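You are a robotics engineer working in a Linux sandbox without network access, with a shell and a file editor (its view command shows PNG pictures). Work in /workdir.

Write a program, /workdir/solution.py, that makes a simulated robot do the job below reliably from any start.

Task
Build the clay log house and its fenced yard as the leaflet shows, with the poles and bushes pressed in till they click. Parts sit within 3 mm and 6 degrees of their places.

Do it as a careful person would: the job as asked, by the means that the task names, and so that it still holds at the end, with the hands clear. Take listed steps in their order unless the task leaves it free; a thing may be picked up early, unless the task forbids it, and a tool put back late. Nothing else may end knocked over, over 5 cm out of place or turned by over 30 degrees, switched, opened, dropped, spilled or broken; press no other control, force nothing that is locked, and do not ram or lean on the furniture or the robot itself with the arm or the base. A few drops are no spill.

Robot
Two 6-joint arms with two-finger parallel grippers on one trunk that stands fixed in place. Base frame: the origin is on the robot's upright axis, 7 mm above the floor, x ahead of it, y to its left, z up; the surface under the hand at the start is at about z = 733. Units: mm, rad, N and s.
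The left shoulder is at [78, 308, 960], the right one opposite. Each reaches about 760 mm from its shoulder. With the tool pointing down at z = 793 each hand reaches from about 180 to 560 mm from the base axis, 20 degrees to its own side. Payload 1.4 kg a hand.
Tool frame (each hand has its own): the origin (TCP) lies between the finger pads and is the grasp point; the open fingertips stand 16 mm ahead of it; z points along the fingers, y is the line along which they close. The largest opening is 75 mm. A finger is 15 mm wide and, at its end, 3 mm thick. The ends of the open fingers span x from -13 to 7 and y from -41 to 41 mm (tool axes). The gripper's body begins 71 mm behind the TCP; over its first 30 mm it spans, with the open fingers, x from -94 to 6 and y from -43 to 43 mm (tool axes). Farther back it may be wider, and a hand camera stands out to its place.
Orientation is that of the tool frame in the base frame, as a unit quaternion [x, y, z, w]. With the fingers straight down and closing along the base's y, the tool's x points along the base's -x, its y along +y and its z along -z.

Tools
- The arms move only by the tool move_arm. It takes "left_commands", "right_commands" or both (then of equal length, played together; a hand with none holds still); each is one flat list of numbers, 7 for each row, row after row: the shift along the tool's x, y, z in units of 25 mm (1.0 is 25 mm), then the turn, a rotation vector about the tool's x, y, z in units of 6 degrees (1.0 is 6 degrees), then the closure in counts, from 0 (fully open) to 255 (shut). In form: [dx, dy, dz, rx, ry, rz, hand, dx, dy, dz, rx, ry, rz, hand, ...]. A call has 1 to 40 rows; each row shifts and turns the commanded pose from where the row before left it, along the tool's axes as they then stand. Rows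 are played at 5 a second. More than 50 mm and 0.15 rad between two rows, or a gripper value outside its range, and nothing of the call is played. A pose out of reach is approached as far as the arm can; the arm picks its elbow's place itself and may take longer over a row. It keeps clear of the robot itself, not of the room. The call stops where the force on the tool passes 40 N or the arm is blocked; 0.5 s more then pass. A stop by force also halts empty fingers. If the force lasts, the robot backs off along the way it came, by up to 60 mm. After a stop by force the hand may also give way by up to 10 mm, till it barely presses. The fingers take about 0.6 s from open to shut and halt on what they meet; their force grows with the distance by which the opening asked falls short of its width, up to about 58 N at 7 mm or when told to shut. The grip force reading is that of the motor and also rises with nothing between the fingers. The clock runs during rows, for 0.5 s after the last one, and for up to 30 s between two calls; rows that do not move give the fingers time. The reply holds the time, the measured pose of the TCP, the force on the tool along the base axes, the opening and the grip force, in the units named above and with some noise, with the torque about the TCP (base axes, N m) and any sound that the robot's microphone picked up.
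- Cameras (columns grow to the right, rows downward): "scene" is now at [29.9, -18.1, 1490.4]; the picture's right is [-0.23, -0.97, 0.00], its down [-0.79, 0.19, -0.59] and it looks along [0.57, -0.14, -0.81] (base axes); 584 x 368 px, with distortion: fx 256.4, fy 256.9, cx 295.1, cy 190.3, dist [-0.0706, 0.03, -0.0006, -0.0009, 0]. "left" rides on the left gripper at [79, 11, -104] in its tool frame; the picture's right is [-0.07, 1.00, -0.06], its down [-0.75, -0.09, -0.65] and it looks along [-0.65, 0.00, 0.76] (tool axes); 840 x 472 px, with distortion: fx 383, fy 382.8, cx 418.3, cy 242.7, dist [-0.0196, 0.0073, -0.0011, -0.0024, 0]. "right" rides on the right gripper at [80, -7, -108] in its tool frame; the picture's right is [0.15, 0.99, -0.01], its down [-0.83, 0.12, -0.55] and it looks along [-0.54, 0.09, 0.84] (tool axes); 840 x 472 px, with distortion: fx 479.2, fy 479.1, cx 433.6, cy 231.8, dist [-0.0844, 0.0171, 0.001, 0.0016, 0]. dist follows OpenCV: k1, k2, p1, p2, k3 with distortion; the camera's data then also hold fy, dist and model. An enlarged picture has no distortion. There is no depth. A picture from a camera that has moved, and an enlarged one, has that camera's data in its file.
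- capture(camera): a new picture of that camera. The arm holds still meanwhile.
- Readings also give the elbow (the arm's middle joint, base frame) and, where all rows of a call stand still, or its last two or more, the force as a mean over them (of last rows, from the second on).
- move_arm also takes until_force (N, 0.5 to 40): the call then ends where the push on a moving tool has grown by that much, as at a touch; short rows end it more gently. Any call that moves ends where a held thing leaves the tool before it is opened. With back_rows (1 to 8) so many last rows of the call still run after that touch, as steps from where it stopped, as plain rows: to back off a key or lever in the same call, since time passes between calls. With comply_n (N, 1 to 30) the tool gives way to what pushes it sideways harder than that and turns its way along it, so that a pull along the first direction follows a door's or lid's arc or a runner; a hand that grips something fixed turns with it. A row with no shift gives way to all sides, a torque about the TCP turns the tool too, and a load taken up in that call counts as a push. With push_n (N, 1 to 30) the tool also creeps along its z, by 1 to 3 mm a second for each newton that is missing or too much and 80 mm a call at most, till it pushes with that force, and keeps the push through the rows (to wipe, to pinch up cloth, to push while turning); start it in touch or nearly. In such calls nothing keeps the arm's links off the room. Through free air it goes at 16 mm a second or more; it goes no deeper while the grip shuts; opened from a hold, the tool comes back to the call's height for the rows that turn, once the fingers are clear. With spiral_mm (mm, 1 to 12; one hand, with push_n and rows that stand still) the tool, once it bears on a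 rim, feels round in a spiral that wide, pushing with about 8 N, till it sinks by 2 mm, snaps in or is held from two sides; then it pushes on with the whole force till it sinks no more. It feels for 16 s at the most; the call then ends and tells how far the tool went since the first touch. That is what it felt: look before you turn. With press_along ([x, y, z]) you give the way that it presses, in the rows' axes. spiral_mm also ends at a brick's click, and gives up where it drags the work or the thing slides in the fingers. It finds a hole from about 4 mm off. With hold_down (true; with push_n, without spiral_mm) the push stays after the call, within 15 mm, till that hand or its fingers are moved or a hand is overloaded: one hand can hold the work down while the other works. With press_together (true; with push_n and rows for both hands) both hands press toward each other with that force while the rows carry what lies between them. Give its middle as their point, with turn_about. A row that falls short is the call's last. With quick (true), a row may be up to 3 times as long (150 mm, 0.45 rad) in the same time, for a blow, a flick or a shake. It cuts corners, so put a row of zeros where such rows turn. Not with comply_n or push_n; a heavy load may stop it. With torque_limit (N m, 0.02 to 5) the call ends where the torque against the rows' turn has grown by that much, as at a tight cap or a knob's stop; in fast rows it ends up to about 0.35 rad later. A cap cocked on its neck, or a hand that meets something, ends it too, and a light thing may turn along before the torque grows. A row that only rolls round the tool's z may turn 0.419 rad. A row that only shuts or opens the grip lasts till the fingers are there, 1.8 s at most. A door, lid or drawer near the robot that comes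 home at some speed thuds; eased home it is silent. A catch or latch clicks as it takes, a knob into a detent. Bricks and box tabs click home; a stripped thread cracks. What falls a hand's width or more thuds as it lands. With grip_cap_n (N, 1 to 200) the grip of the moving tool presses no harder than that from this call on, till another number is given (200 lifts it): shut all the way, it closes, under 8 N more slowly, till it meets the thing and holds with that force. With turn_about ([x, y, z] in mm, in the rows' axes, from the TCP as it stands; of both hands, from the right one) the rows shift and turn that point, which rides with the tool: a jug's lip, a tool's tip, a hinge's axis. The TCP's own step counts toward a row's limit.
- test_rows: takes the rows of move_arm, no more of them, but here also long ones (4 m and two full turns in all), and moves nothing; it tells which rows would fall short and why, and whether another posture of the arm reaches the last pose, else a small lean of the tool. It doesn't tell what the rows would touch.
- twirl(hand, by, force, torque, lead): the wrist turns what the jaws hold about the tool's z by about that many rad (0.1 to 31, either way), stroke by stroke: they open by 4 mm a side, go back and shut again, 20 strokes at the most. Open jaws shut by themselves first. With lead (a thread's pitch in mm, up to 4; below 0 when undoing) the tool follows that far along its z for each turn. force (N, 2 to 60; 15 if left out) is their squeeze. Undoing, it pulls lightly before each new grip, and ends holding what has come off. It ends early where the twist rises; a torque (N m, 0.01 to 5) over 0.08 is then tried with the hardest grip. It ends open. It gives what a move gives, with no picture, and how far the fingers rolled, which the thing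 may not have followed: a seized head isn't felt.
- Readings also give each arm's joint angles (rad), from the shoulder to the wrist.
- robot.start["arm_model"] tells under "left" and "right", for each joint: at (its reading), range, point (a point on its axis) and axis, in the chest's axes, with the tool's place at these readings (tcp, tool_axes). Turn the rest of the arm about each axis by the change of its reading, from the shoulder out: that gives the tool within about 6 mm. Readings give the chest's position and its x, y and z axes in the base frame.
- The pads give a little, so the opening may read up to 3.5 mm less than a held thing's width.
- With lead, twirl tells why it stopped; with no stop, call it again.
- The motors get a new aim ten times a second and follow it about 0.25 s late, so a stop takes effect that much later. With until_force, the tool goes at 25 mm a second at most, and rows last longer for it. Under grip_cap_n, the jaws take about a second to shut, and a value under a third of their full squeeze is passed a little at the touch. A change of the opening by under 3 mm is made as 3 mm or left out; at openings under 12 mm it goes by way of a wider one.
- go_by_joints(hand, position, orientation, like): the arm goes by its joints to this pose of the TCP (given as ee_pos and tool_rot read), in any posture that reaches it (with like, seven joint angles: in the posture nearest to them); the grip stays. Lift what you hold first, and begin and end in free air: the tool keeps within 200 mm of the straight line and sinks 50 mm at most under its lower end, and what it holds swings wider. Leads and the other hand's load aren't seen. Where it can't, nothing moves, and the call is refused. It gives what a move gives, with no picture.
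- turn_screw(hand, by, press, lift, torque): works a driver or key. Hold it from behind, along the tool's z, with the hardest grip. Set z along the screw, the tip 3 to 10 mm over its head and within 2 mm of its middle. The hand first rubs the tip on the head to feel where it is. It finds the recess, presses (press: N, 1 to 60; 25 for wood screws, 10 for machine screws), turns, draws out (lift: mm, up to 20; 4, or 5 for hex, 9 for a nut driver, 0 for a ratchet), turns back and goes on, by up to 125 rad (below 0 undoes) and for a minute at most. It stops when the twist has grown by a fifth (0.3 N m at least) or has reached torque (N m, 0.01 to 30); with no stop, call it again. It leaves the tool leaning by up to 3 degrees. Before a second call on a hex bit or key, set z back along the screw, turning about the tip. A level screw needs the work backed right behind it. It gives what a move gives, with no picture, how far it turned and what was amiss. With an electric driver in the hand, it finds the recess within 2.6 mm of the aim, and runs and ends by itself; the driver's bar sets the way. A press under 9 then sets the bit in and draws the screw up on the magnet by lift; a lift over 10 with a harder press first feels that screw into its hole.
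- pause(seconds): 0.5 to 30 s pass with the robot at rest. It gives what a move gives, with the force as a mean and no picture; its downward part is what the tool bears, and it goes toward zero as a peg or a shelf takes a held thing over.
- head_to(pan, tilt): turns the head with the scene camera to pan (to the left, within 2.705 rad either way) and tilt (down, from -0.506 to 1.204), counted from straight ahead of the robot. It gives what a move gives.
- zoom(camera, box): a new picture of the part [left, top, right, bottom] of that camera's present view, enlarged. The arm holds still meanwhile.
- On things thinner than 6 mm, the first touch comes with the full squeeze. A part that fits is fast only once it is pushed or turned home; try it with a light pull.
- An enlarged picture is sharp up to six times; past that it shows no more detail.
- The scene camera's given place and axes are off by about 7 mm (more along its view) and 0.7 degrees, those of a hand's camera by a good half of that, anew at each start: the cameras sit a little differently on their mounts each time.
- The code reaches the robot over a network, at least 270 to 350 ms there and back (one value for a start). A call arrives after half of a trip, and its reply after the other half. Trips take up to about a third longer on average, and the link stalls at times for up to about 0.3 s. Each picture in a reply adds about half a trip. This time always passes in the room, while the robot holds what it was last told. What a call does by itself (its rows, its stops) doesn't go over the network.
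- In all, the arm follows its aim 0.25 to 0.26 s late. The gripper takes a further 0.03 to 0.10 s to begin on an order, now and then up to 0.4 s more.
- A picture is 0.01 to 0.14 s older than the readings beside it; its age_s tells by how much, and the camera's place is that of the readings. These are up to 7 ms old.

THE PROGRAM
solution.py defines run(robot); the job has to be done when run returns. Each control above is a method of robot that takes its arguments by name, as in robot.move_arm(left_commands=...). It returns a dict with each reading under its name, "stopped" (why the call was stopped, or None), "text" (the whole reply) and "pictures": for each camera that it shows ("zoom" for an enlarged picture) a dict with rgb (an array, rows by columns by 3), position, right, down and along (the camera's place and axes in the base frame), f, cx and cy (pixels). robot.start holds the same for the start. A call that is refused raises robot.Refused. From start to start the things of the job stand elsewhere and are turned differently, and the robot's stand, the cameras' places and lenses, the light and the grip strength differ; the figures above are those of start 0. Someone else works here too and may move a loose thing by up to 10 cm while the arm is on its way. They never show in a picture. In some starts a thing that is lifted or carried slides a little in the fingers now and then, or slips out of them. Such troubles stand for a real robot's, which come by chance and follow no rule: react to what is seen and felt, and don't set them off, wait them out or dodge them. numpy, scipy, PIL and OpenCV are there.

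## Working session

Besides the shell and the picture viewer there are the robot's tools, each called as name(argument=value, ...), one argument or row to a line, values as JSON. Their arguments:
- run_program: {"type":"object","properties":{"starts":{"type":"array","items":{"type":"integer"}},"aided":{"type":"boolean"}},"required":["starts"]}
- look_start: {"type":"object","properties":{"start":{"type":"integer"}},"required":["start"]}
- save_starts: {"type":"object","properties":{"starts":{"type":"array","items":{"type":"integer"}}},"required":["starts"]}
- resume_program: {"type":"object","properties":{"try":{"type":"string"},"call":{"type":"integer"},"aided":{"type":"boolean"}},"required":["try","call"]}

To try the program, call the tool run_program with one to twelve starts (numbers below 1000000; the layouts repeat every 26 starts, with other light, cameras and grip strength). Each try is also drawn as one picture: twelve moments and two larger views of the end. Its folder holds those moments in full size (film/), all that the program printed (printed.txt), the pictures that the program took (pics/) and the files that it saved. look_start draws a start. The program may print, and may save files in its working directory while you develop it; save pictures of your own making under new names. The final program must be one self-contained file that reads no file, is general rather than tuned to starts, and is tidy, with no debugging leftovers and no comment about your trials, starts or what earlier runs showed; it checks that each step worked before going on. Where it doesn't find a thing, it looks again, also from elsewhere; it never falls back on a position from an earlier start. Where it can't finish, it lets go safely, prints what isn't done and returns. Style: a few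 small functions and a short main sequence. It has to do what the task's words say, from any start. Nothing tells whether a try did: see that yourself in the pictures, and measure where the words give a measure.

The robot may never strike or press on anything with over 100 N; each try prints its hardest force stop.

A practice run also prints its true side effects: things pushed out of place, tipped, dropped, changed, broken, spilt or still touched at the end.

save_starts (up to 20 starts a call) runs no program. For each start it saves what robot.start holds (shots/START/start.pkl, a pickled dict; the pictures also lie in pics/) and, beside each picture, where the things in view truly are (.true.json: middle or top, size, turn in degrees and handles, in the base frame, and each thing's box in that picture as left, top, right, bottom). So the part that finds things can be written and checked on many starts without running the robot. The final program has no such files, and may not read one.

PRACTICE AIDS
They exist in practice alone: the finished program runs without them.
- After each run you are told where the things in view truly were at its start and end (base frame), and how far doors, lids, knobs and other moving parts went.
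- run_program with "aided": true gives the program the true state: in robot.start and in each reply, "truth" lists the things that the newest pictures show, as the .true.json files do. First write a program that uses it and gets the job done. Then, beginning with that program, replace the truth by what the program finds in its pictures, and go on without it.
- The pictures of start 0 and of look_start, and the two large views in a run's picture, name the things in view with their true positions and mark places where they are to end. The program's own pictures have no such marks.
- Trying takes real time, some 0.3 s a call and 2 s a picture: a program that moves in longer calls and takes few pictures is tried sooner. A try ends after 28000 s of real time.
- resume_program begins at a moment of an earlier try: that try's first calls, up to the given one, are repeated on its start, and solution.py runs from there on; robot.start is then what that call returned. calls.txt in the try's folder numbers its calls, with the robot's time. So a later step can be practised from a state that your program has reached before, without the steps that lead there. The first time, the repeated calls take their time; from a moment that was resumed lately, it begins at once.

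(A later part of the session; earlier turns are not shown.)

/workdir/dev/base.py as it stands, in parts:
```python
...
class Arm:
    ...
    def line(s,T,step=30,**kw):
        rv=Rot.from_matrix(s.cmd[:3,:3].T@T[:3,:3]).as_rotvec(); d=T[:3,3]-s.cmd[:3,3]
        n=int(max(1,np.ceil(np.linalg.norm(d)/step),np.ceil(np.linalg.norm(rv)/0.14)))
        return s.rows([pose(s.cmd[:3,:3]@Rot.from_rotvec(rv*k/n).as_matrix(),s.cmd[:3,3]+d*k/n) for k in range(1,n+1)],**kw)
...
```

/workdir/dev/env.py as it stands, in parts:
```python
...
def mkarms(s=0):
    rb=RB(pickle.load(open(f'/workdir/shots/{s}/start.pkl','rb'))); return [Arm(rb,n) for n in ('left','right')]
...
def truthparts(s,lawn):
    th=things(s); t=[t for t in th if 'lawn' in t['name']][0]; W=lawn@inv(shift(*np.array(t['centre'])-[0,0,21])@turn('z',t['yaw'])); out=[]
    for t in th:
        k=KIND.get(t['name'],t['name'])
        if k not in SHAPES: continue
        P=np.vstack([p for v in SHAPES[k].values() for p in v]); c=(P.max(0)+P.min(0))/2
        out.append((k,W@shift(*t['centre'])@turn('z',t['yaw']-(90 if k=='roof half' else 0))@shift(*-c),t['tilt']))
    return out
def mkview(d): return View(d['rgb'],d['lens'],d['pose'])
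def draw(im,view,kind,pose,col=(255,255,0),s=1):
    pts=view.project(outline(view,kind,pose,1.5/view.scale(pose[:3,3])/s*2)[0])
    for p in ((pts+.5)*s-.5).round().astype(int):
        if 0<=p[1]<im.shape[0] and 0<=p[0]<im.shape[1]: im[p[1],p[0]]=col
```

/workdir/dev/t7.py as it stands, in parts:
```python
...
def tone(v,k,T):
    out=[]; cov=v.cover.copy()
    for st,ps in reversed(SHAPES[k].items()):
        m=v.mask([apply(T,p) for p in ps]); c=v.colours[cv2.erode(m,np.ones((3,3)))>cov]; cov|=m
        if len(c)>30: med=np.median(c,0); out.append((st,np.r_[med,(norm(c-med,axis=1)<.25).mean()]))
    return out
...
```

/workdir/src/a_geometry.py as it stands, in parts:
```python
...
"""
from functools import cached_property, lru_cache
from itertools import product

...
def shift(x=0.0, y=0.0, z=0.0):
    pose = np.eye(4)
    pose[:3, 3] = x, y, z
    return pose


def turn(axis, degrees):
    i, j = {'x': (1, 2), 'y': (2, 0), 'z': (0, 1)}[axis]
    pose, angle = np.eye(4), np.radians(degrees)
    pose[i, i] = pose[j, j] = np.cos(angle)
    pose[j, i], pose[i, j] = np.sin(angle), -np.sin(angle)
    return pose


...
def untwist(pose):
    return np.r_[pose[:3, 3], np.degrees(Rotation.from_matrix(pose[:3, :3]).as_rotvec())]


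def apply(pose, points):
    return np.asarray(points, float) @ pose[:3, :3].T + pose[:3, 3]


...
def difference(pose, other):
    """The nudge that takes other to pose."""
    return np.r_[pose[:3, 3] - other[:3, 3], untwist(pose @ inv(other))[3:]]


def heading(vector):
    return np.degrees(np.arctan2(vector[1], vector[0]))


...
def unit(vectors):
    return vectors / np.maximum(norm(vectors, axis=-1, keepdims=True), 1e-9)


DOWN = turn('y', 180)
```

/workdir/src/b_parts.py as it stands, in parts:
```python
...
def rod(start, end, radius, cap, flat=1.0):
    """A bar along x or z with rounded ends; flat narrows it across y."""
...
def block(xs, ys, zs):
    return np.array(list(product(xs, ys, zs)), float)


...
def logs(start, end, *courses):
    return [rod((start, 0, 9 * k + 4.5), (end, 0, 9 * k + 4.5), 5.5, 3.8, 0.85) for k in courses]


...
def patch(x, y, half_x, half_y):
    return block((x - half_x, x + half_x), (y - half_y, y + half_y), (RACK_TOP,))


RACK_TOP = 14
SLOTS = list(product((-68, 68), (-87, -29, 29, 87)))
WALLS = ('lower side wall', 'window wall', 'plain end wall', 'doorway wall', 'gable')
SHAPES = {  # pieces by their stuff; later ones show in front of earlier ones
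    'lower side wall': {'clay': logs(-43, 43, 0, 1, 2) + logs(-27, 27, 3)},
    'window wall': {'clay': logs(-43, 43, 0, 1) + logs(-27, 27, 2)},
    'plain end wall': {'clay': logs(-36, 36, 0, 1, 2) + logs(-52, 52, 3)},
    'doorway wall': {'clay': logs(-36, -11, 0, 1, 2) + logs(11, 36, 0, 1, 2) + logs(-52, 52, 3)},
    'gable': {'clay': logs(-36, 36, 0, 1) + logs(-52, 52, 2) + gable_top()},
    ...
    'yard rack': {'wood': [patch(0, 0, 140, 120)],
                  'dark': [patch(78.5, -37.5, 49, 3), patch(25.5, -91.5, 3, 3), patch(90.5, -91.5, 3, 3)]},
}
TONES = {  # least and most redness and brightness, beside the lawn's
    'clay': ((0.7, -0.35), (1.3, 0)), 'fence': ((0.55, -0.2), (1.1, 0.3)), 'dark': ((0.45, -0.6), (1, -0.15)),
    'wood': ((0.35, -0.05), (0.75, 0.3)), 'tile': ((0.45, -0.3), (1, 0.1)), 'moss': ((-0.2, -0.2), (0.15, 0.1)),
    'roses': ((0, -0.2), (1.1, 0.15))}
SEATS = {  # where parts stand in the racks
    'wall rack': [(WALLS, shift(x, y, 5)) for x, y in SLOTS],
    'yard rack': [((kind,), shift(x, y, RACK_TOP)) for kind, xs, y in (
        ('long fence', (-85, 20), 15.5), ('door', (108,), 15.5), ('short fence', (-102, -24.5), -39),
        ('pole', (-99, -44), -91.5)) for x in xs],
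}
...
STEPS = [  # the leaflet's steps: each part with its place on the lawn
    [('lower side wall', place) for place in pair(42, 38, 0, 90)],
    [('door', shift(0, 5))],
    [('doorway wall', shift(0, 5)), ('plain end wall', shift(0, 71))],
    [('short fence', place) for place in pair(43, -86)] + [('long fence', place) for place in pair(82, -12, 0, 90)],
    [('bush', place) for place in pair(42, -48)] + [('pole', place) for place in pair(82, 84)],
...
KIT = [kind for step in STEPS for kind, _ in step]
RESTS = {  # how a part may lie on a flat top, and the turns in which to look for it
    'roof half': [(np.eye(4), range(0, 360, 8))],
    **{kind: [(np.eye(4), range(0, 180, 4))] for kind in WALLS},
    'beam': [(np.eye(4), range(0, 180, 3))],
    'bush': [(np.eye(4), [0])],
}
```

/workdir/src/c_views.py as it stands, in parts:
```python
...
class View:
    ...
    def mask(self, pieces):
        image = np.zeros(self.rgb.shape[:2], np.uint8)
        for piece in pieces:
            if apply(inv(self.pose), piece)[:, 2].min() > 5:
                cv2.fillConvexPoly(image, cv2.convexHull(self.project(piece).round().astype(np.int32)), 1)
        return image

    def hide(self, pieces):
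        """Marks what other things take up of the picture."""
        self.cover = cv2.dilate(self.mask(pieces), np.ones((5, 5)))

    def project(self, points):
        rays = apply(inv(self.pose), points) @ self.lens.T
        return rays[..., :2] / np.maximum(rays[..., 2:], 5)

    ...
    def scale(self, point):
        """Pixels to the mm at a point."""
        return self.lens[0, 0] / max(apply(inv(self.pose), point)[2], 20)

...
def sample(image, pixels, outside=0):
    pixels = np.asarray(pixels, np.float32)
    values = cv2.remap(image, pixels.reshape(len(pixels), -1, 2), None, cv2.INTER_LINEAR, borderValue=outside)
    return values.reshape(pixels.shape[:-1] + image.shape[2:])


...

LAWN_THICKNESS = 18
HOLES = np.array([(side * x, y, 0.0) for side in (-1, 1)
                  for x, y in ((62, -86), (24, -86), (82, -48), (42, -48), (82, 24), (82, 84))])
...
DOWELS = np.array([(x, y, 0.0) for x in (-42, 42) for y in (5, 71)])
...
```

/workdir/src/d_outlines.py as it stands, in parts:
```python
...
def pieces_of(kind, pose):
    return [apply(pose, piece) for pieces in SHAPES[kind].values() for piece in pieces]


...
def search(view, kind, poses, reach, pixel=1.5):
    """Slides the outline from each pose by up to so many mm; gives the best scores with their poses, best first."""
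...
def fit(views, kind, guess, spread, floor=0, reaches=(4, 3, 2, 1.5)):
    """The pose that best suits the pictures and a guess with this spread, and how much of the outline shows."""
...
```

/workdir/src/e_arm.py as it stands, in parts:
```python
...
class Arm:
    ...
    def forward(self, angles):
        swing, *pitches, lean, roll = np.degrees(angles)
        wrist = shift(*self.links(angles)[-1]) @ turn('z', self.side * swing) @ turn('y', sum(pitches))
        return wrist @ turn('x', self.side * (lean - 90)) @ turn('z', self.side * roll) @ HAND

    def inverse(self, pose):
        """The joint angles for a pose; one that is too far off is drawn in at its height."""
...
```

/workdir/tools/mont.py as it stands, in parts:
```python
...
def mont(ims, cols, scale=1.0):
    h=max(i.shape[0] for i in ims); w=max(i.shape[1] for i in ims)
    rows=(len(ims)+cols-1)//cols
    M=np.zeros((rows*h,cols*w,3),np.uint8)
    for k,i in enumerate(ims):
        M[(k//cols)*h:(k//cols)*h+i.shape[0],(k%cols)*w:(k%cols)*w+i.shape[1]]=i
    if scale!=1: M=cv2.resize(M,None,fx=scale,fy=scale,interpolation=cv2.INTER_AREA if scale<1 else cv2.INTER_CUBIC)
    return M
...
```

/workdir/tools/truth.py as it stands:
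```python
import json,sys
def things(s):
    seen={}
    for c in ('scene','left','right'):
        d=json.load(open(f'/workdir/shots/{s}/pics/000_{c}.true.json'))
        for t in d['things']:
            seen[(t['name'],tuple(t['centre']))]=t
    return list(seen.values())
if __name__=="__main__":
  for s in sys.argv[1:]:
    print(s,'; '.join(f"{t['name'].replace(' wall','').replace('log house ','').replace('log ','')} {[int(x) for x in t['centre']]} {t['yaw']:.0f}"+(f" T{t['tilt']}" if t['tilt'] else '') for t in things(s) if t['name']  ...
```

View /workdir/v/a.png

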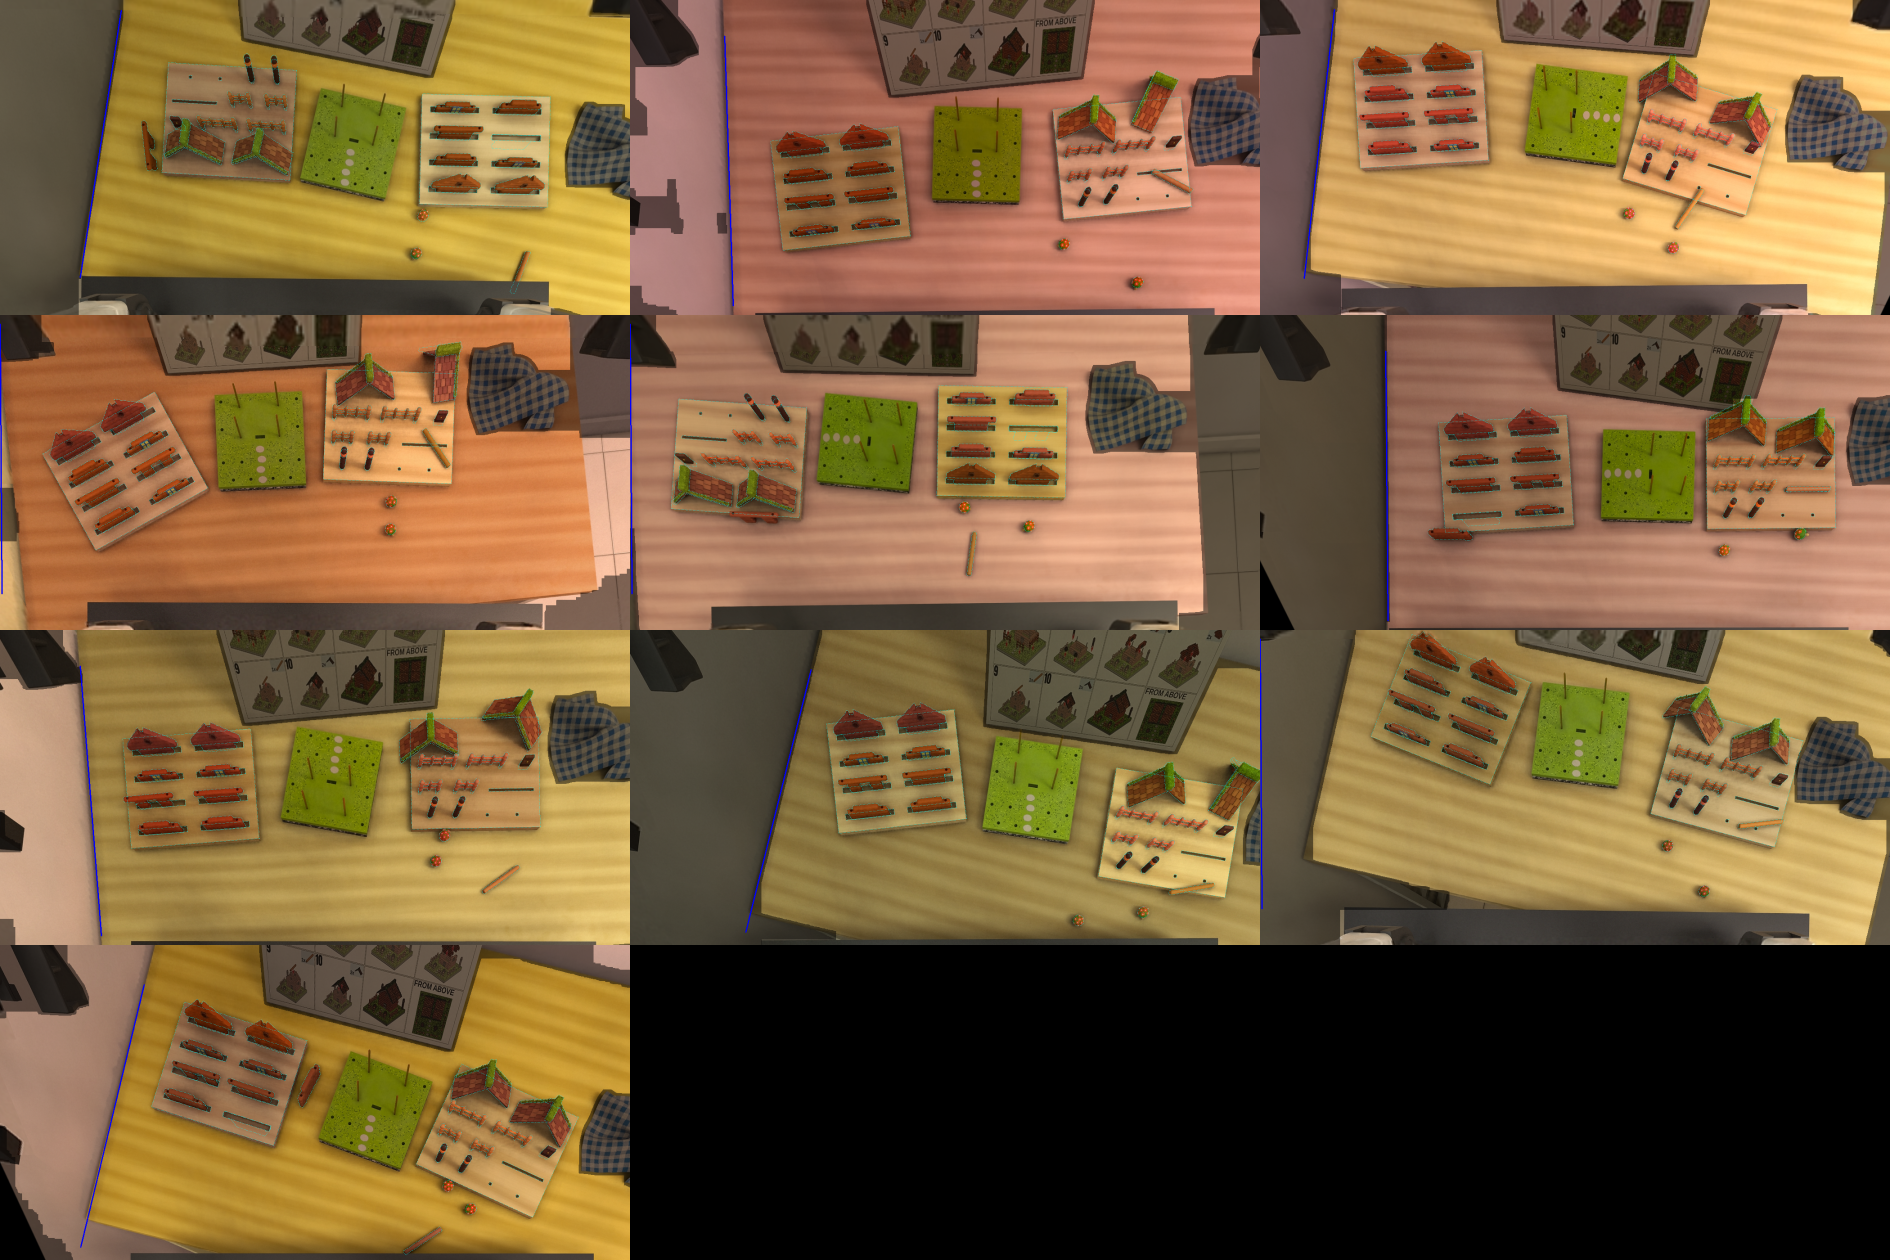

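```bash
cd /workdir && cat > src/f_survey.py <<'E'

# ---------------------------------------------------------------- what lies on the table

class Thing:
    def __init__(self, kind, pose):
        self.kind, self.pose = kind, pose

    @property
    def pieces(self):
        return pieces_of(self.kind, self.pose)


def all_pieces(things):
    return [piece for thing in things for piece in thing.pieces]


def colour_doubt(view, thing, floor, grass):
    """How far the colours within a thing's outline are from what they should be; grass is the lawn's colour."""
    def area(pieces):
        return view.mask([np.maximum(apply(thing.pose, piece), (-np.inf, -np.inf, floor)) for piece in pieces])

    covered, doubts = view.cover.copy(), []
    for stuff, pieces in reversed(SHAPES[thing.kind].items()):
        colours = view.colours[cv2.erode(area(pieces), np.ones((3, 3))) > covered]
        covered |= area(pieces)
        if len(colours) < 100 * view.scale(thing.pose[:3, 3]) ** 2:
            continue
        tone, (greenest, reddest) = np.median(colours, 0), np.percentile(colours[:, 0], (3, 97))
        doubts.append(0 if grass is None else norm((tone - grass)[::2] - np.clip((tone - grass)[::2], *TONES[stuff])))
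        if stuff == 'roses' or thing.kind == 'window wall':
            doubts.append(max(0, 0.6 - (reddest - greenest)))
        elif stuff == 'clay':
            doubts.append(max(0, (norm(colours - tone, axis=1) > 0.25).mean() - 0.08, tone[0] - greenest - 0.45))
        if thing.kind == 'doorway wall':
            gap = view.colours[area(logs(-11, 11, 0, 1, 2)) > cv2.dilate(covered, np.ones((3, 3)))]
            doubts.append(0.5 * max(0, (norm(gap - tone, axis=1) < 0.2).sum() / (len(gap) + 10) - 0.4))
    return sum(doubts or [1])


def rated(views, kind, guess, spread, floor=0, grass=None):
    """How well a part suits the pictures near a guess, in outline and colours, and the part as fitted."""
    score, pose = fit(views, kind, guess, spread, floor)
    thing = Thing(kind, pose)
    return score / (1 + (colour_doubt(views[0], thing, floor, grass) / 0.15) ** 2), thing


def best_first(options):
    return sorted(options, key=lambda option: -option[0])


def paper_and_cloth(plan):
    """Marks what is as white as the leaflet, or blue, with the print between."""
    far = plan.rgb[:230, 400:1200, 2]
    white = np.median(plan.colours[:230, 400:1200][far >= np.percentile(far, 85)], 0)
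    pale = (plan.colours[..., 0] < white[0] + 0.06) & (plan.colours[..., 1] > white[1] - 0.1) & (plan.cover == 0)
    pale = cv2.morphologyEx(pale.astype(np.uint8), cv2.MORPH_OPEN, np.ones((7, 7)))
    return cv2.dilate(cv2.morphologyEx(pale, cv2.MORPH_CLOSE, np.ones((81, 81))), np.ones((9, 9)))


def find_room_wall(plan, height):
    """The wall that rises at the table's left edge."""
    ahead, across = np.mgrid[-200:200:8, 370:800:2]
    best = (0.04, 800, 0)
    for slope in np.arange(-0.4, 0.4, 0.008):
        points = np.dstack([500 + ahead, np.minimum(across + slope * ahead, 795), np.full(ahead.shape, height)])
        strips = sample(plan.colours, plan.project(points))
        steps = np.percentile(norm(strips[:, 3:] - strips[:, :-3], axis=2), 20, axis=0)
        best = max(best, (steps.max(), across[0, steps.argmax() + 1], slope))
    return Thing('room wall', shift(500, best[1], height) @ turn('z', heading((1, best[2]))))


def find_rack(plan, kind, height):
    turns = range(0, 180 if kind == 'wall rack' else 360, 2)
    rough = search(plan, kind, [shift(480, 0, height) @ turn('z', yaw) for yaw in turns], 700, 3)[0][1]
    poses = [rough @ turn('z', flip + yaw / 2) for flip in (0, 180) for yaw in range(-4, 5)]
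    return Thing(kind, search(plan, kind, poses, 8)[0][1])


def find_seated(plan, racks, wanted, grass):
    """Those of the wanted parts that stand in the racks."""
    options, found = [], []
    for rack in racks:
        for kinds, seat in SEATS[rack.kind]:
            play, spread = (16, (4, 1, 0.5, 4, 0.5, 1)) if kinds == WALLS else (2, (1, 1, 0.5, 1, 1, 1))
            options += [rated([plan], kind, search(plan, kind, [rack.pose @ seat], play)[0][1], spread,
                              rack.pose[2, 3] + RACK_TOP + 1, grass) for kind in set(kinds) & set(wanted)]
    for score, part in best_first(options):
        free = all(norm(part.pose[:3, 3] - other.pose[:3, 3]) > 35 for other in found)
        if score > 0.25 and free and [other.kind for other in found].count(part.kind) < wanted.count(part.kind):
            found.append(part)
    return found


def find_loose(plan, kind, height, grass):
    """The likeliest place where a part of this kind lies about, with its score."""
    found, kept = [], []
    for (rest, turns), x, y in product(RESTS[kind], range(250, 740, 160), range(-560, 700, 160)):
        poses = [shift(x, y, height + 6) @ turn('z', yaw) @ rest for yaw in turns]
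        found += search(plan, kind, poses, 85, 2)[:2]
    for _, pose in best_first(found):
        if len(kept) < 10 and all(norm(difference(pose, other)) > 20 for other in kept):
            kept.append(pose)
    return best_first(rated([plan], kind, pose, (5, 5, 6, 4, 4, 5), 0, grass) for pose in kept)[0]


class Scene:
    """What is known of the table: the lawn with what is built on it, the racks and the parts that still wait."""

    def __init__(self, head, lawn):
        self.head, self.lawn = head, lawn
        self.height = lawn.pose[2, 3] - LAWN_THICKNESS
        self.built, self.racks, self.parts = [], [], []
        self.fixtures = [Thing('table', shift(z=self.height)), Thing('trunk', np.eye(4))]

    @property
    def house(self):
        dowels = [('dowel', shift(*foot)) for foot in DOWELS]
        return [Thing(kind, self.lawn.pose @ place) for kind, place in [('lawn', np.eye(4)), *dowels, *self.built]]

    @property
    def missing(self):
        known = [kind for kind, _ in self.built] + [part.kind for part in self.parts]
        return list((Counter(KIT) - Counter(known)).elements())

    def read(self, plan):
        """Finds the racks and the parts anew in a plan of the table."""
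        self.racks, self.parts = [], []
        self.fixtures[2:] = self.fixtures[2:] or [find_room_wall(plan, self.height)]
        for kind in SEATS:
            plan.hide(all_pieces(self.house + self.racks))
            self.racks.append(find_rack(plan, kind, self.height))
        plan.hide(all_pieces(self.house + self.racks))
        self.plan, self.paper = plan, paper_and_cloth(plan)
        grass = np.median(plan.colours[plan.mask(self.house[0].pieces) > 0], 0)
        self.gather(plan, ['roof half'], grass, self.paper)
        self.parts += find_seated(plan, self.racks, self.missing, grass)
        self.gather(plan, RESTS, grass, self.paper)

    def gather(self, plan, kinds, grass, ignored):
        """Looks for the missing parts of these kinds anywhere in a plan."""
        for kind in kinds:
            while True:
                plan.hide(all_pieces(self.house + self.parts + self.fixtures[1:2]))
                plan.cover |= ignored
                score, part = find_loose(plan, kind, self.height, grass) if kind in self.missing else (0, None)
                if score < (0.15 if kind == 'bush' else 0.3):
                    break
                self.parts.append(part)
E
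python3 - <<'E'
s=open('/workdir/src/b_parts.py').read()
s=s.replace("""patch(90.5, -91.5, 3, 3)]},
""","""patch(90.5, -91.5, 3, 3)]},
    'lawn': {'moss': [block((-95, 95), (-100, 100), (-LAWN_THICKNESS, 0))]},
    'dowel': {'wood': [rod((0, 0, 0), (0, 0, 60), 2, 2)]},
    'table': {'wood': [block((0, 1000), (-900, 900), (-300, 0))]},
    'trunk': {'dark': [block((-100, 165), (-415, 415), (868, 897))]},
    'room wall': {'paint': [block((-700, 700), (0, 500), (-500, 900))]},
""").replace("RACK_TOP = 14\n","RACK_TOP, LAWN_THICKNESS = 14, 18\n")
open('/workdir/src/b_parts.py','w').write(s)
s=open('/workdir/src/c_views.py').read().replace("LAWN_THICKNESS = 18\n","")
open('/workdir/src/c_views.py','w').write(s)
s=open('/workdir/src/a_geometry.py').read().replace("from functools","from collections import Counter\nfrom functools")
open('/workdir/src/a_geometry.py','w').write(s)
E
cat > dev/t8.py <<'E'
exec(open('/workdir/dev/env.py').read())
D=pickle.load(open('dev/surv.pkl','rb')); ims=[]
class O: pass
for s in [int(a) for a in sys.argv[2:]]:
    t=time.time()
    v=mkview(D[s][0]['plan']); l=O(); L=l.pose=D[s][0]['lawn']; im=bgr(v.rgb); sc=Scene(None,l); sc.read(v); out=f'{s} {sc.missing}'; parts=sc.parts
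    for k,T,_ in truthparts(s,L):
        e=min(norm(p.pose[:2,3]-T[:2,3]) for p in parts if p.kind==k) if any(p.kind==k for p in parts) else 999
        if e>14: out+=f'   MISS {k} {e:.0f}'
    W=sc.fixtures[2].pose; print(out,untwist(W)[[1,5]],round(time.time()-t))
    for p in parts+sc.racks: draw(im,v,p.kind,p.pose)
    a,b=v.project(apply(W,[(-300,0,0),(300,0,0)])).astype(int); cv2.line(im,a,b,(255,0,0),2)
    ims.append(im[:700,:1400]); pickle.dump(dict(parts=[p.__dict__ for p in parts],racks=[p.__dict__ for p in sc.racks],wall=W,paper=sc.paper,lawn=L,plan=D[s][0]['plan']),open(f'dev/sc{s}.pkl','wb'))
cv2.imwrite(f'v/{sys.argv[1]}.png',mont(ims,3,.45))
E
export OMP_NUM_THREADS=1 OPENBLAS_NUM_THREADS=1; python3 dev/t8.py a 0 1 2 3 4 5 6 7 8 9 > /tmp/a.txt & python3 dev/t8.py b 10 11 12 13 14 15 16 17 18 19 > /tmp/b.txt; wait; cat /tmp/a.txt /tmp/b.txt
```

```text
0 [] [698.   0.] 23
1 [] [580.     1.83] 18
2 [] [700.    -0.46] 16
3 [] [702.   0.] 16
4 [] [698.   0.] 18
5 [] [518.     0.46] 18
6 [] [598.     4.57] 15
7 [] [470.   -13.93] 15
8 [] [702.   0.] 15
9 [] [552.   -14.36] 18
10 [] [702.   0.] 23
11 [] [700.     0.46] 18
12 [] [596.     3.66] 15
13 [] [698.   0.] 15
14 [] [520.     4.57] 15
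15 [] [612.     8.64] 15
16 [] [586.    -0.46] 15
17 [] [554.    -0.92] 16
18 [] [590.    -2.75] 19
19 [] [604.    11.75] 15
```

```bash
cd /workdir && cat > src/g_plans.py <<'E'

# ---------------------------------------------------------------- keeping clear

FACETS = unit(np.array([(x, y, z) for x, y, z in product((-3, 0, 3), (-3, 0, 3), (-4, 0, 4))
                        if 0 < np.count_nonzero((x, y, z)) < 3], float))


@lru_cache(None)
def extents(kind):
    return (np.vstack(pieces_of(kind, np.eye(4))) @ FACETS.T).max(0)


@lru_cache(None)
def marks(kind):
    """Points spread over a part."""
    points = np.vstack([np.linspace(piece, piece.mean(0), 6) for piece in pieces_of(kind, np.eye(4))]).reshape(-1, 3)
    return points[np.unique((points / 12).round(), axis=0, return_index=True)[1]]


@lru_cache(None)
def hand_balls(opening):
    """Middles and radii of balls that fill the fingers, the gripper's body and the camera."""
    balls = [(-44, 0, -140, 45), (85, 0, -115, 30), (35, 0, -125, 25), *product((-62, -26), (-32, 32), [-100], [36])]
    for z, side in product((14.5, 11, 7, 2, -4, -11, -19, -28, -38, -50), (-1, 1)):
        radius, back = np.interp(z, (-60, 16), (12.5, 1.5)), np.interp(z, (-60, -32, 16), (-94, -50, -6))
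        balls += [(x, side * (opening / 2 + radius), z, radius) for x in np.linspace(back + radius, 7 - radius, 5)]
    return np.array(balls)


def arm_balls(arm, angles, opening):
    balls, links = hand_balls(round(opening)), arm.links(angles)
    limbs = np.linspace(links[:-1], links[1:], 5)[1:].reshape(-1, 3)
    return np.vstack([np.c_[apply(arm.forward(angles), balls[:, :3]), balls[:, 3]], np.insert(limbs, 3, 45, 1)])


def hand_pieces(arm):
    """The fingers and the gripper's body, for hiding in pictures."""
    finger = np.vstack([block((back, 7), (0, thick), (z,)) for back, thick, z in ((-7, 3, 16), (-50, 17, -32))])
    root = np.vstack([finger[4:], block((-94, 7), (0, 28), (-60, -75))])
    jaws = [(piece + (0, arm.width / 2, 0)) * (1, side, 1) for piece in (finger, root) for side in (-1, 1)]
    return [apply(arm.pose, piece) for piece in (*jaws, block((-94, 6), (-45, 45), (-71, -110)))]


def gap_between(balls, others):
    return (norm(balls[:, None, :3] - others[:, :3], axis=2) - balls[:, 3:] - others[:, 3]).min(1)


class Obstacles:
    """Things, each wrapped in a few planes."""

    def __init__(self, things):
        self.planes = np.array([np.c_[FACETS, -extents(thing.kind)] @ inv(thing.pose) for thing in things])

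    def gaps(self, points):
        return (self.planes @ np.insert(points, 3, 1, 1).T).max(1).min(0)

    def clearance(self, balls):
        """The least gap to any ball; the large ones have to keep farther off."""
        return (self.gaps(balls[:, :3]) - 1.25 * balls[:, 3]).min()


# ---------------------------------------------------------------- choosing grips

GRIPS = {  # thickness, height of the fingertips, and their places along the part
    'lower side wall': (11, 18, (0, -15, 15)), 'window wall': (11, 10, (0, -15, 15)), 'gable': (11, 38, (0, -14, 14)),
    'plain end wall': (11, 19, (0, -20, 20)), 'doorway wall': (11, 19, (-21, 21)), 'door': (6, 9, (0,)),
    'short fence': (6.4, 9, (0,)), 'long fence': (6.4, 6, (-11, 11)), 'pole': (12, 36, (0,)), 'dowel': (4, 22, (0,)),
    'beam': (10, 1.5, (0, -10, 10)), 'roof half': (12, 49.5, (0, -10, 10)), 'bush': (22, 11.5, (0,))}
ROUND = ('pole', 'bush', 'dowel')


class Grip:
    """The tool's pose in a part's frame, the width that it holds, and how awkward that is."""

    def __init__(self, spot, yaw, pitch, width, cost, depth=16):
        self.pose = spot @ turn('z', yaw) @ turn('y', -pitch) @ DOWN @ shift(z=-depth)
        self.width, self.opening, self.cost = width, min(width + 16, 75), cost + abs(pitch - 8) / 12


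@lru_cache(None)
def grips_for(kind):
    width, height, offsets = GRIPS[kind]
    if kind == 'bush':
        return [Grip(shift(z=height), yaw, pitch, width, 0, 9) for yaw in (0, 180) for pitch in range(-20, 41, 5)]
    grips = [Grip(turn('z', yaw) @ shift(offset, 0, height + abs(pitch) / 12), 0, pitch, width, rank)
             for yaw in range(0, 360, 30 if kind in ROUND else 180) for pitch in (-20, -10, 0, 10, 20, 30, 38)
             for rank, offset in enumerate(offsets)]
    if kind == 'roof half':
        grips += [Grip(shift(0, y, 42 - 0.75 * abs(y)), yaw, pitch, 50, 8 + abs(y) / 10)
                  for y, yaw, pitch in product((-30, 0, 30), (-90, 90), (0, 15, 28, 38))]
    return grips


def turns_of(kind, pose):
    """The poses that come to the same as this one."""
    return [pose @ turn('z', yaw) for yaw in range(0, 360, 30 if kind in ROUND else 360 if kind == 'roof half' else 180)]


def awkwardness(arm, tool, opening, obstacles):
    """How hard it is to come straight down to a pose; infinite where it cannot be done."""
    poses = [shift(z=height) @ tool for height in (0, 50)]
    slack = arm.slack(poses[0])
    if slack < 0 or arm.slack(poses[1]) < 0:
        return np.inf
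    balls = np.vstack([arm_balls(arm, arm.inverse(pose), opening) for pose in poses])
    clearance = obstacles.clearance(balls + (0, 0, 4, 0))
    return np.inf if clearance < 1 else max(0, 25 - slack) / 5 + max(0, 5 - clearance)


def best_move(arms, things, parts, targets):
    """The easiest way to take one of the parts to one of the targets: the arm, the part, the grip and the target."""
    best, least = None, np.inf
    for arm, part in product(arms, parts):
        obstacles = Obstacles([thing for thing in things if thing is not part])
        for grip in sorted(grips_for(part.kind), key=lambda grip: grip.cost):
            taking = grip.cost
            if taking < least:
                taking += awkwardness(arm, part.pose @ grip.pose, grip.opening, obstacles)
            for target in targets:
                if taking < least:
                    cost = taking + 1.5 * awkwardness(arm, target @ grip.pose, grip.width + 10, obstacles)
                    best, least = ((arm, part, grip, target), cost) if cost < least else (best, least)
    return best


# ---------------------------------------------------------------- choosing places for the boards

def footprint(things, ways=((0, 0),), margin=0):
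    """The ground that things cover at these shifts and between them."""
    corners = np.vstack(all_pieces(things))[:, :2].astype(np.float32)
    offsets = np.array(ways)[:, None] + margin * FACETS[:, :2]
    return cv2.convexHull((cv2.convexHull(corners) + offsets.reshape(-1, 2)).reshape(-1, 2).astype(np.float32))


def overlap(ground, other):
    return cv2.intersectConvexConvex(ground, other)[0] > 150


def riders(rack, parts):
    return [part for part in parts if (abs(apply(inv(rack.pose), part.pose[:3, 3]))[:2] < (140, 120)).all()]


def overreach(arm, kind, pose, ways):
    """By how many mm a part is too far off for an arm, roughly, at each of these shifts."""
    sight = pose[:2, 3] + ways - arm.shoulder[:2]
    lengthwise = 0.7 if kind in ROUND else (unit(sight) @ pose[:2, 0]) ** 2
    return norm(sight, axis=1) - 480 - 75 * lengthwise


def nearer(arms, thing):
    return min(arms, key=lambda arm: norm(thing.pose[:3, 3] - arm.shoulder))


def lawn_ways(scene, arms):
    """Shifts of the lawn, the best first, each with its cost: the arms should reach the places of their parts."""
    ways = np.array(list(product(range(310, 440, 10), range(-140, 180, 10)))) - scene.lawn.pose[:2, 3]
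    excess = [np.full(len(ways), -15)]
    for kind, place in chain(*STEPS):
        pose = scene.lawn.pose @ place
        source = next((part for part in scene.parts if part.kind == kind == 'bush'), scene.racks[kind not in WALLS])
        excess += [overreach(nearer(arms, source), kind, pose, ways), 240 - pose[0, 3] - ways[:, 0]]
    return sorted(zip(np.max(excess, 0) + norm(ways, axis=1) / 20, map(tuple, ways)))


def rack_ways(scene, arms, rack):
    """Shifts of a rack, the best first, each with its cost: its parts should come within reach."""
    ways = np.array(list(product(range(-200, 1, 10), range(-120, 121, 10))))
    excess = [overreach(nearer(arms, rack), part.kind, part.pose, ways) - 15 for part in riders(rack, scene.parts)]
    costs = np.max([np.zeros(len(ways)), *excess], 0) * 2 + norm(ways, axis=1) / 20 + 5 * ways.any(1)
    points = apply(rack.pose @ shift(z=-RACK_TOP), marks(rack.kind)) + np.insert(ways, 2, 0, 1)[:, None]
    fouled = sample(scene.paper, scene.plan.project(points), 1).sum(1) + (points[..., 0] < 215).sum(1)
    allowed = fouled <= fouled[~ways.any(1)]
    return sorted(zip(costs[allowed], map(tuple, ways[allowed])))


def arrangement(scene, arms):
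    """The shifts that bring the lawn and the racks within reach, in an order in which they do not meet."""
    def swept(board, *ways):
        return cv2.convexHull(np.vstack([grounds[board] + np.float32(way) for way in ways]))

    lawn, best, least = scene.house[0], [], np.inf
    grounds = {board: footprint([board]) for board in (lawn, *scene.racks)}
    options = {rack: rack_ways(scene, arms, rack) for rack in scene.racks}
    for total, way in lawn_ways(scene, arms):
        if total >= least:
            break
        moves = [(lawn, way)]
        for rack in scene.racks:
            for (cost, own), first in product(options[rack], (False, True)):
                if not (overlap(swept(lawn, (0, 0), way), swept(rack, own if first else (0, 0)))
                        or overlap(swept(rack, (0, 0), own), swept(lawn, (0, 0) if first else way))):
                    moves.insert(0 if first else len(moves), (rack, own))
                    total += cost
                    break
        if len(moves) == 3 and total < least:
            best, least = moves, total
    return [(board, np.array(way)) for board, way in best if norm(way) > 8]
E
python3 - <<'E'
s=open('/workdir/src/a_geometry.py').read().replace("import product","import chain, product")
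open('/workdir/src/a_geometry.py','w').write(s)
s=open('/workdir/src/f_survey.py').read().replace("""    @property
    def missing(self):""","""    @property
    def things(self):
        return self.fixtures + self.house + self.racks + self.parts

    @property
    def missing(self):""")
open('/workdir/src/f_survey.py','w').write(s)
E
cat >> dev/env.py <<'E'
class O: pass
def mkscene(s):
    d=pickle.load(open(f'/workdir/dev/sc{s}.pkl','rb')); l=O(); l.pose=d['lawn']; sc=Scene(None,l)
    sc.parts=[Thing(p['kind'],p['pose']) for p in d['parts']]; sc.racks=[Thing(p['kind'],p['pose']) for p in d['racks']]
    W={0:shift(500,468,sc.height)@turn('z',-10),10:shift(500,522,sc.height),2:shift(500,570,sc.height)@turn('z',-7),8:shift(500,530,sc.height)@turn('z',-12),13:shift(500,450,sc.height)@turn('z',-13)}.get(s,d['wall'])
    sc.fixtures.append(Thing('room wall',W)); sc.paper=d['paper']; sc.plan=mkview(d['plan']); return sc
E
cat > dev/t9.py <<'E'
exec(open('/workdir/dev/env.py').read())
ims=[]
for s in [int(a) for a in sys.argv[2:]]:
    t=time.time(); sc=mkscene(s); arms=mkarms(s); A=arrangement(sc,arms); im=bgr(sc.plan.rgb)
    out=f'{s} '+' '.join(f'{b.kind[:4]}{w.astype(int)}' for b,w in A)+f' {time.time()-t:.1f}s'
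    for b,w in A:
        rd=riders(b,sc.parts) if b.kind!='lawn' else []
        g=footprint([b],[(0,0),w],15); loose=[p for p in sc.parts if not any(p in riders(r,sc.parts) for r in sc.racks) and overlap(g,footprint([p]))]
        out+=' inway:'+','.join(p.kind[:4] for p in loose) if loose else ''
        cv2.polylines(im,[sc.plan.project(np.insert(footprint([b],[w])[:,0],2,sc.height+14,1)).astype(int)],True,(255,0,0),3)
        for p in loose: p.pose=shift(0,0,2000)@p.pose
        if b.kind=='lawn': sc.lawn.pose=shift(*w)@sc.lawn.pose
        else:
            for p in rd+[b]: p.pose=shift(*w)@p.pose
    t=time.time()
    for kind,place in chain(*STEPS):
        c=[p for p in sc.parts if p.kind==kind]; m=best_move(arms,sc.things,c,turns_of(kind,sc.lawn.pose@place))
        if m is None:
            if c[0].pose[2,3]<1500:
                pk=[a.name[0] for a in arms if any(best_move([a],sc.things,[p],[p.pose]) for p in c)]; out+=f' FAIL {kind} pick{pk}'
            sc.parts.remove(c[0])
        else: sc.parts.remove(m[1])
        sc.built.append((kind,place))
    print(out,f'{time.time()-t:.1f}s'); ims.append(im[:700,:1400])
cv2.imwrite(f'v/{sys.argv[1]}.png',mont(ims,4,.33))
E
export OMP_NUM_THREADS=1 OPENBLAS_NUM_THREADS=1; python3 dev/t9.py a 0 1 2 3 4 5 6 7 8 9  10 11 12 13 14 15 16 17 18 19
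```

```text
0 yard[-50  60] lawn[-141  102] wall[-30   0] 0.0s inway:door inway:bush FAIL door pick[] FAIL bush pick['r'] FAIL beam pick[] FAIL roof half pick['l'] 0.2s
1 lawn[-177  -58] 0.0s FAIL bush pick['r'] FAIL beam pick[] 0.3s
2 yard[  0 -20] lawn[-215  -17] wall[-110    0] 0.2s inway:beam inway:bush FAIL door pick[] 0.2s
3 yard[-120 -110] lawn[-181 -149] wall[-20 -10] 0.1s inway:bush,bush 0.2s
4 wall[-140  -80] lawn[-167 -129] 0.1s inway:beam,bush,bush inway:beam,bush FAIL doorway wall pick[] FAIL roof half pick['l'] 0.2s
5 lawn[-164   40] wall[-60  20] 0.0s inway:lowe FAIL door pick[] FAIL beam pick[] FAIL roof half pick['r'] 0.2s
6 yard[-50 -20] lawn[-175  -80] wall[-60 -20] 0.2s inway:bush FAIL long fence pick[] FAIL roof half pick['r'] 0.2s
7 wall[-110   20] lawn[-166   72] yard[-10   0] 0.0s FAIL bush pick[] FAIL bush pick[] FAIL beam pick[] FAIL roof half pick['r'] 0.3s
8 lawn[-227   -8] wall[-180    0] yard[-20   0] 0.0s FAIL bush pick[] FAIL beam pick[] 0.3s
9 lawn[-162   33] wall[-130    0] 0.0s inway:lowe FAIL bush pick[] FAIL beam pick[] 0.3s
10 lawn[-172   44] wall[-80  10] yard[-30   0] 0.0s inway:bush,bush inway:wind FAIL lower side wall pick[] FAIL beam pick[] 0.2s
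11 yard[-100 -120] lawn[-166 -193] 0.7s inway:bush,bush inway:bush,bush FAIL door pick[] FAIL short fence pick['l', 'r'] 0.2s
12 yard[-20 -20] lawn[-204  -96] wall[-70   0] 0.0s FAIL roof half pick['r'] 0.2s
13 lawn[-212  111] wall[-140   60] 0.0s FAIL bush pick[] FAIL bush pick[] FAIL beam pick[] 0.2s
14 lawn[-212   44] wall[-120    0] 0.0s inway:beam,bush FAIL roof half pick['l'] 0.2s
15 lawn[-164  -72] yard[-50   0] 0.0s inway:bush FAIL beam pick[] 0.2s
16 lawn[-167  -25] wall[-100    0] yard[-20 -10] 0.0s inway:bush,bush FAIL beam pick[] FAIL roof half pick['l'] 0.2s
17 lawn[-162   12] wall[-70   0] yard[-20 -10] 0.0s inway:bush FAIL bush pick['r'] FAIL beam pick[] FAIL roof half pick['l'] 0.3s
18 lawn[-201  -56] wall[-90   0] 0.0s inway:door FAIL roof half pick['r'] 0.3s
19 lawn[-160  -43] yard[-80   0] 0.0s inway:beam,bush FAIL bush pick[] FAIL roof half pick['r'] 0.2s
```

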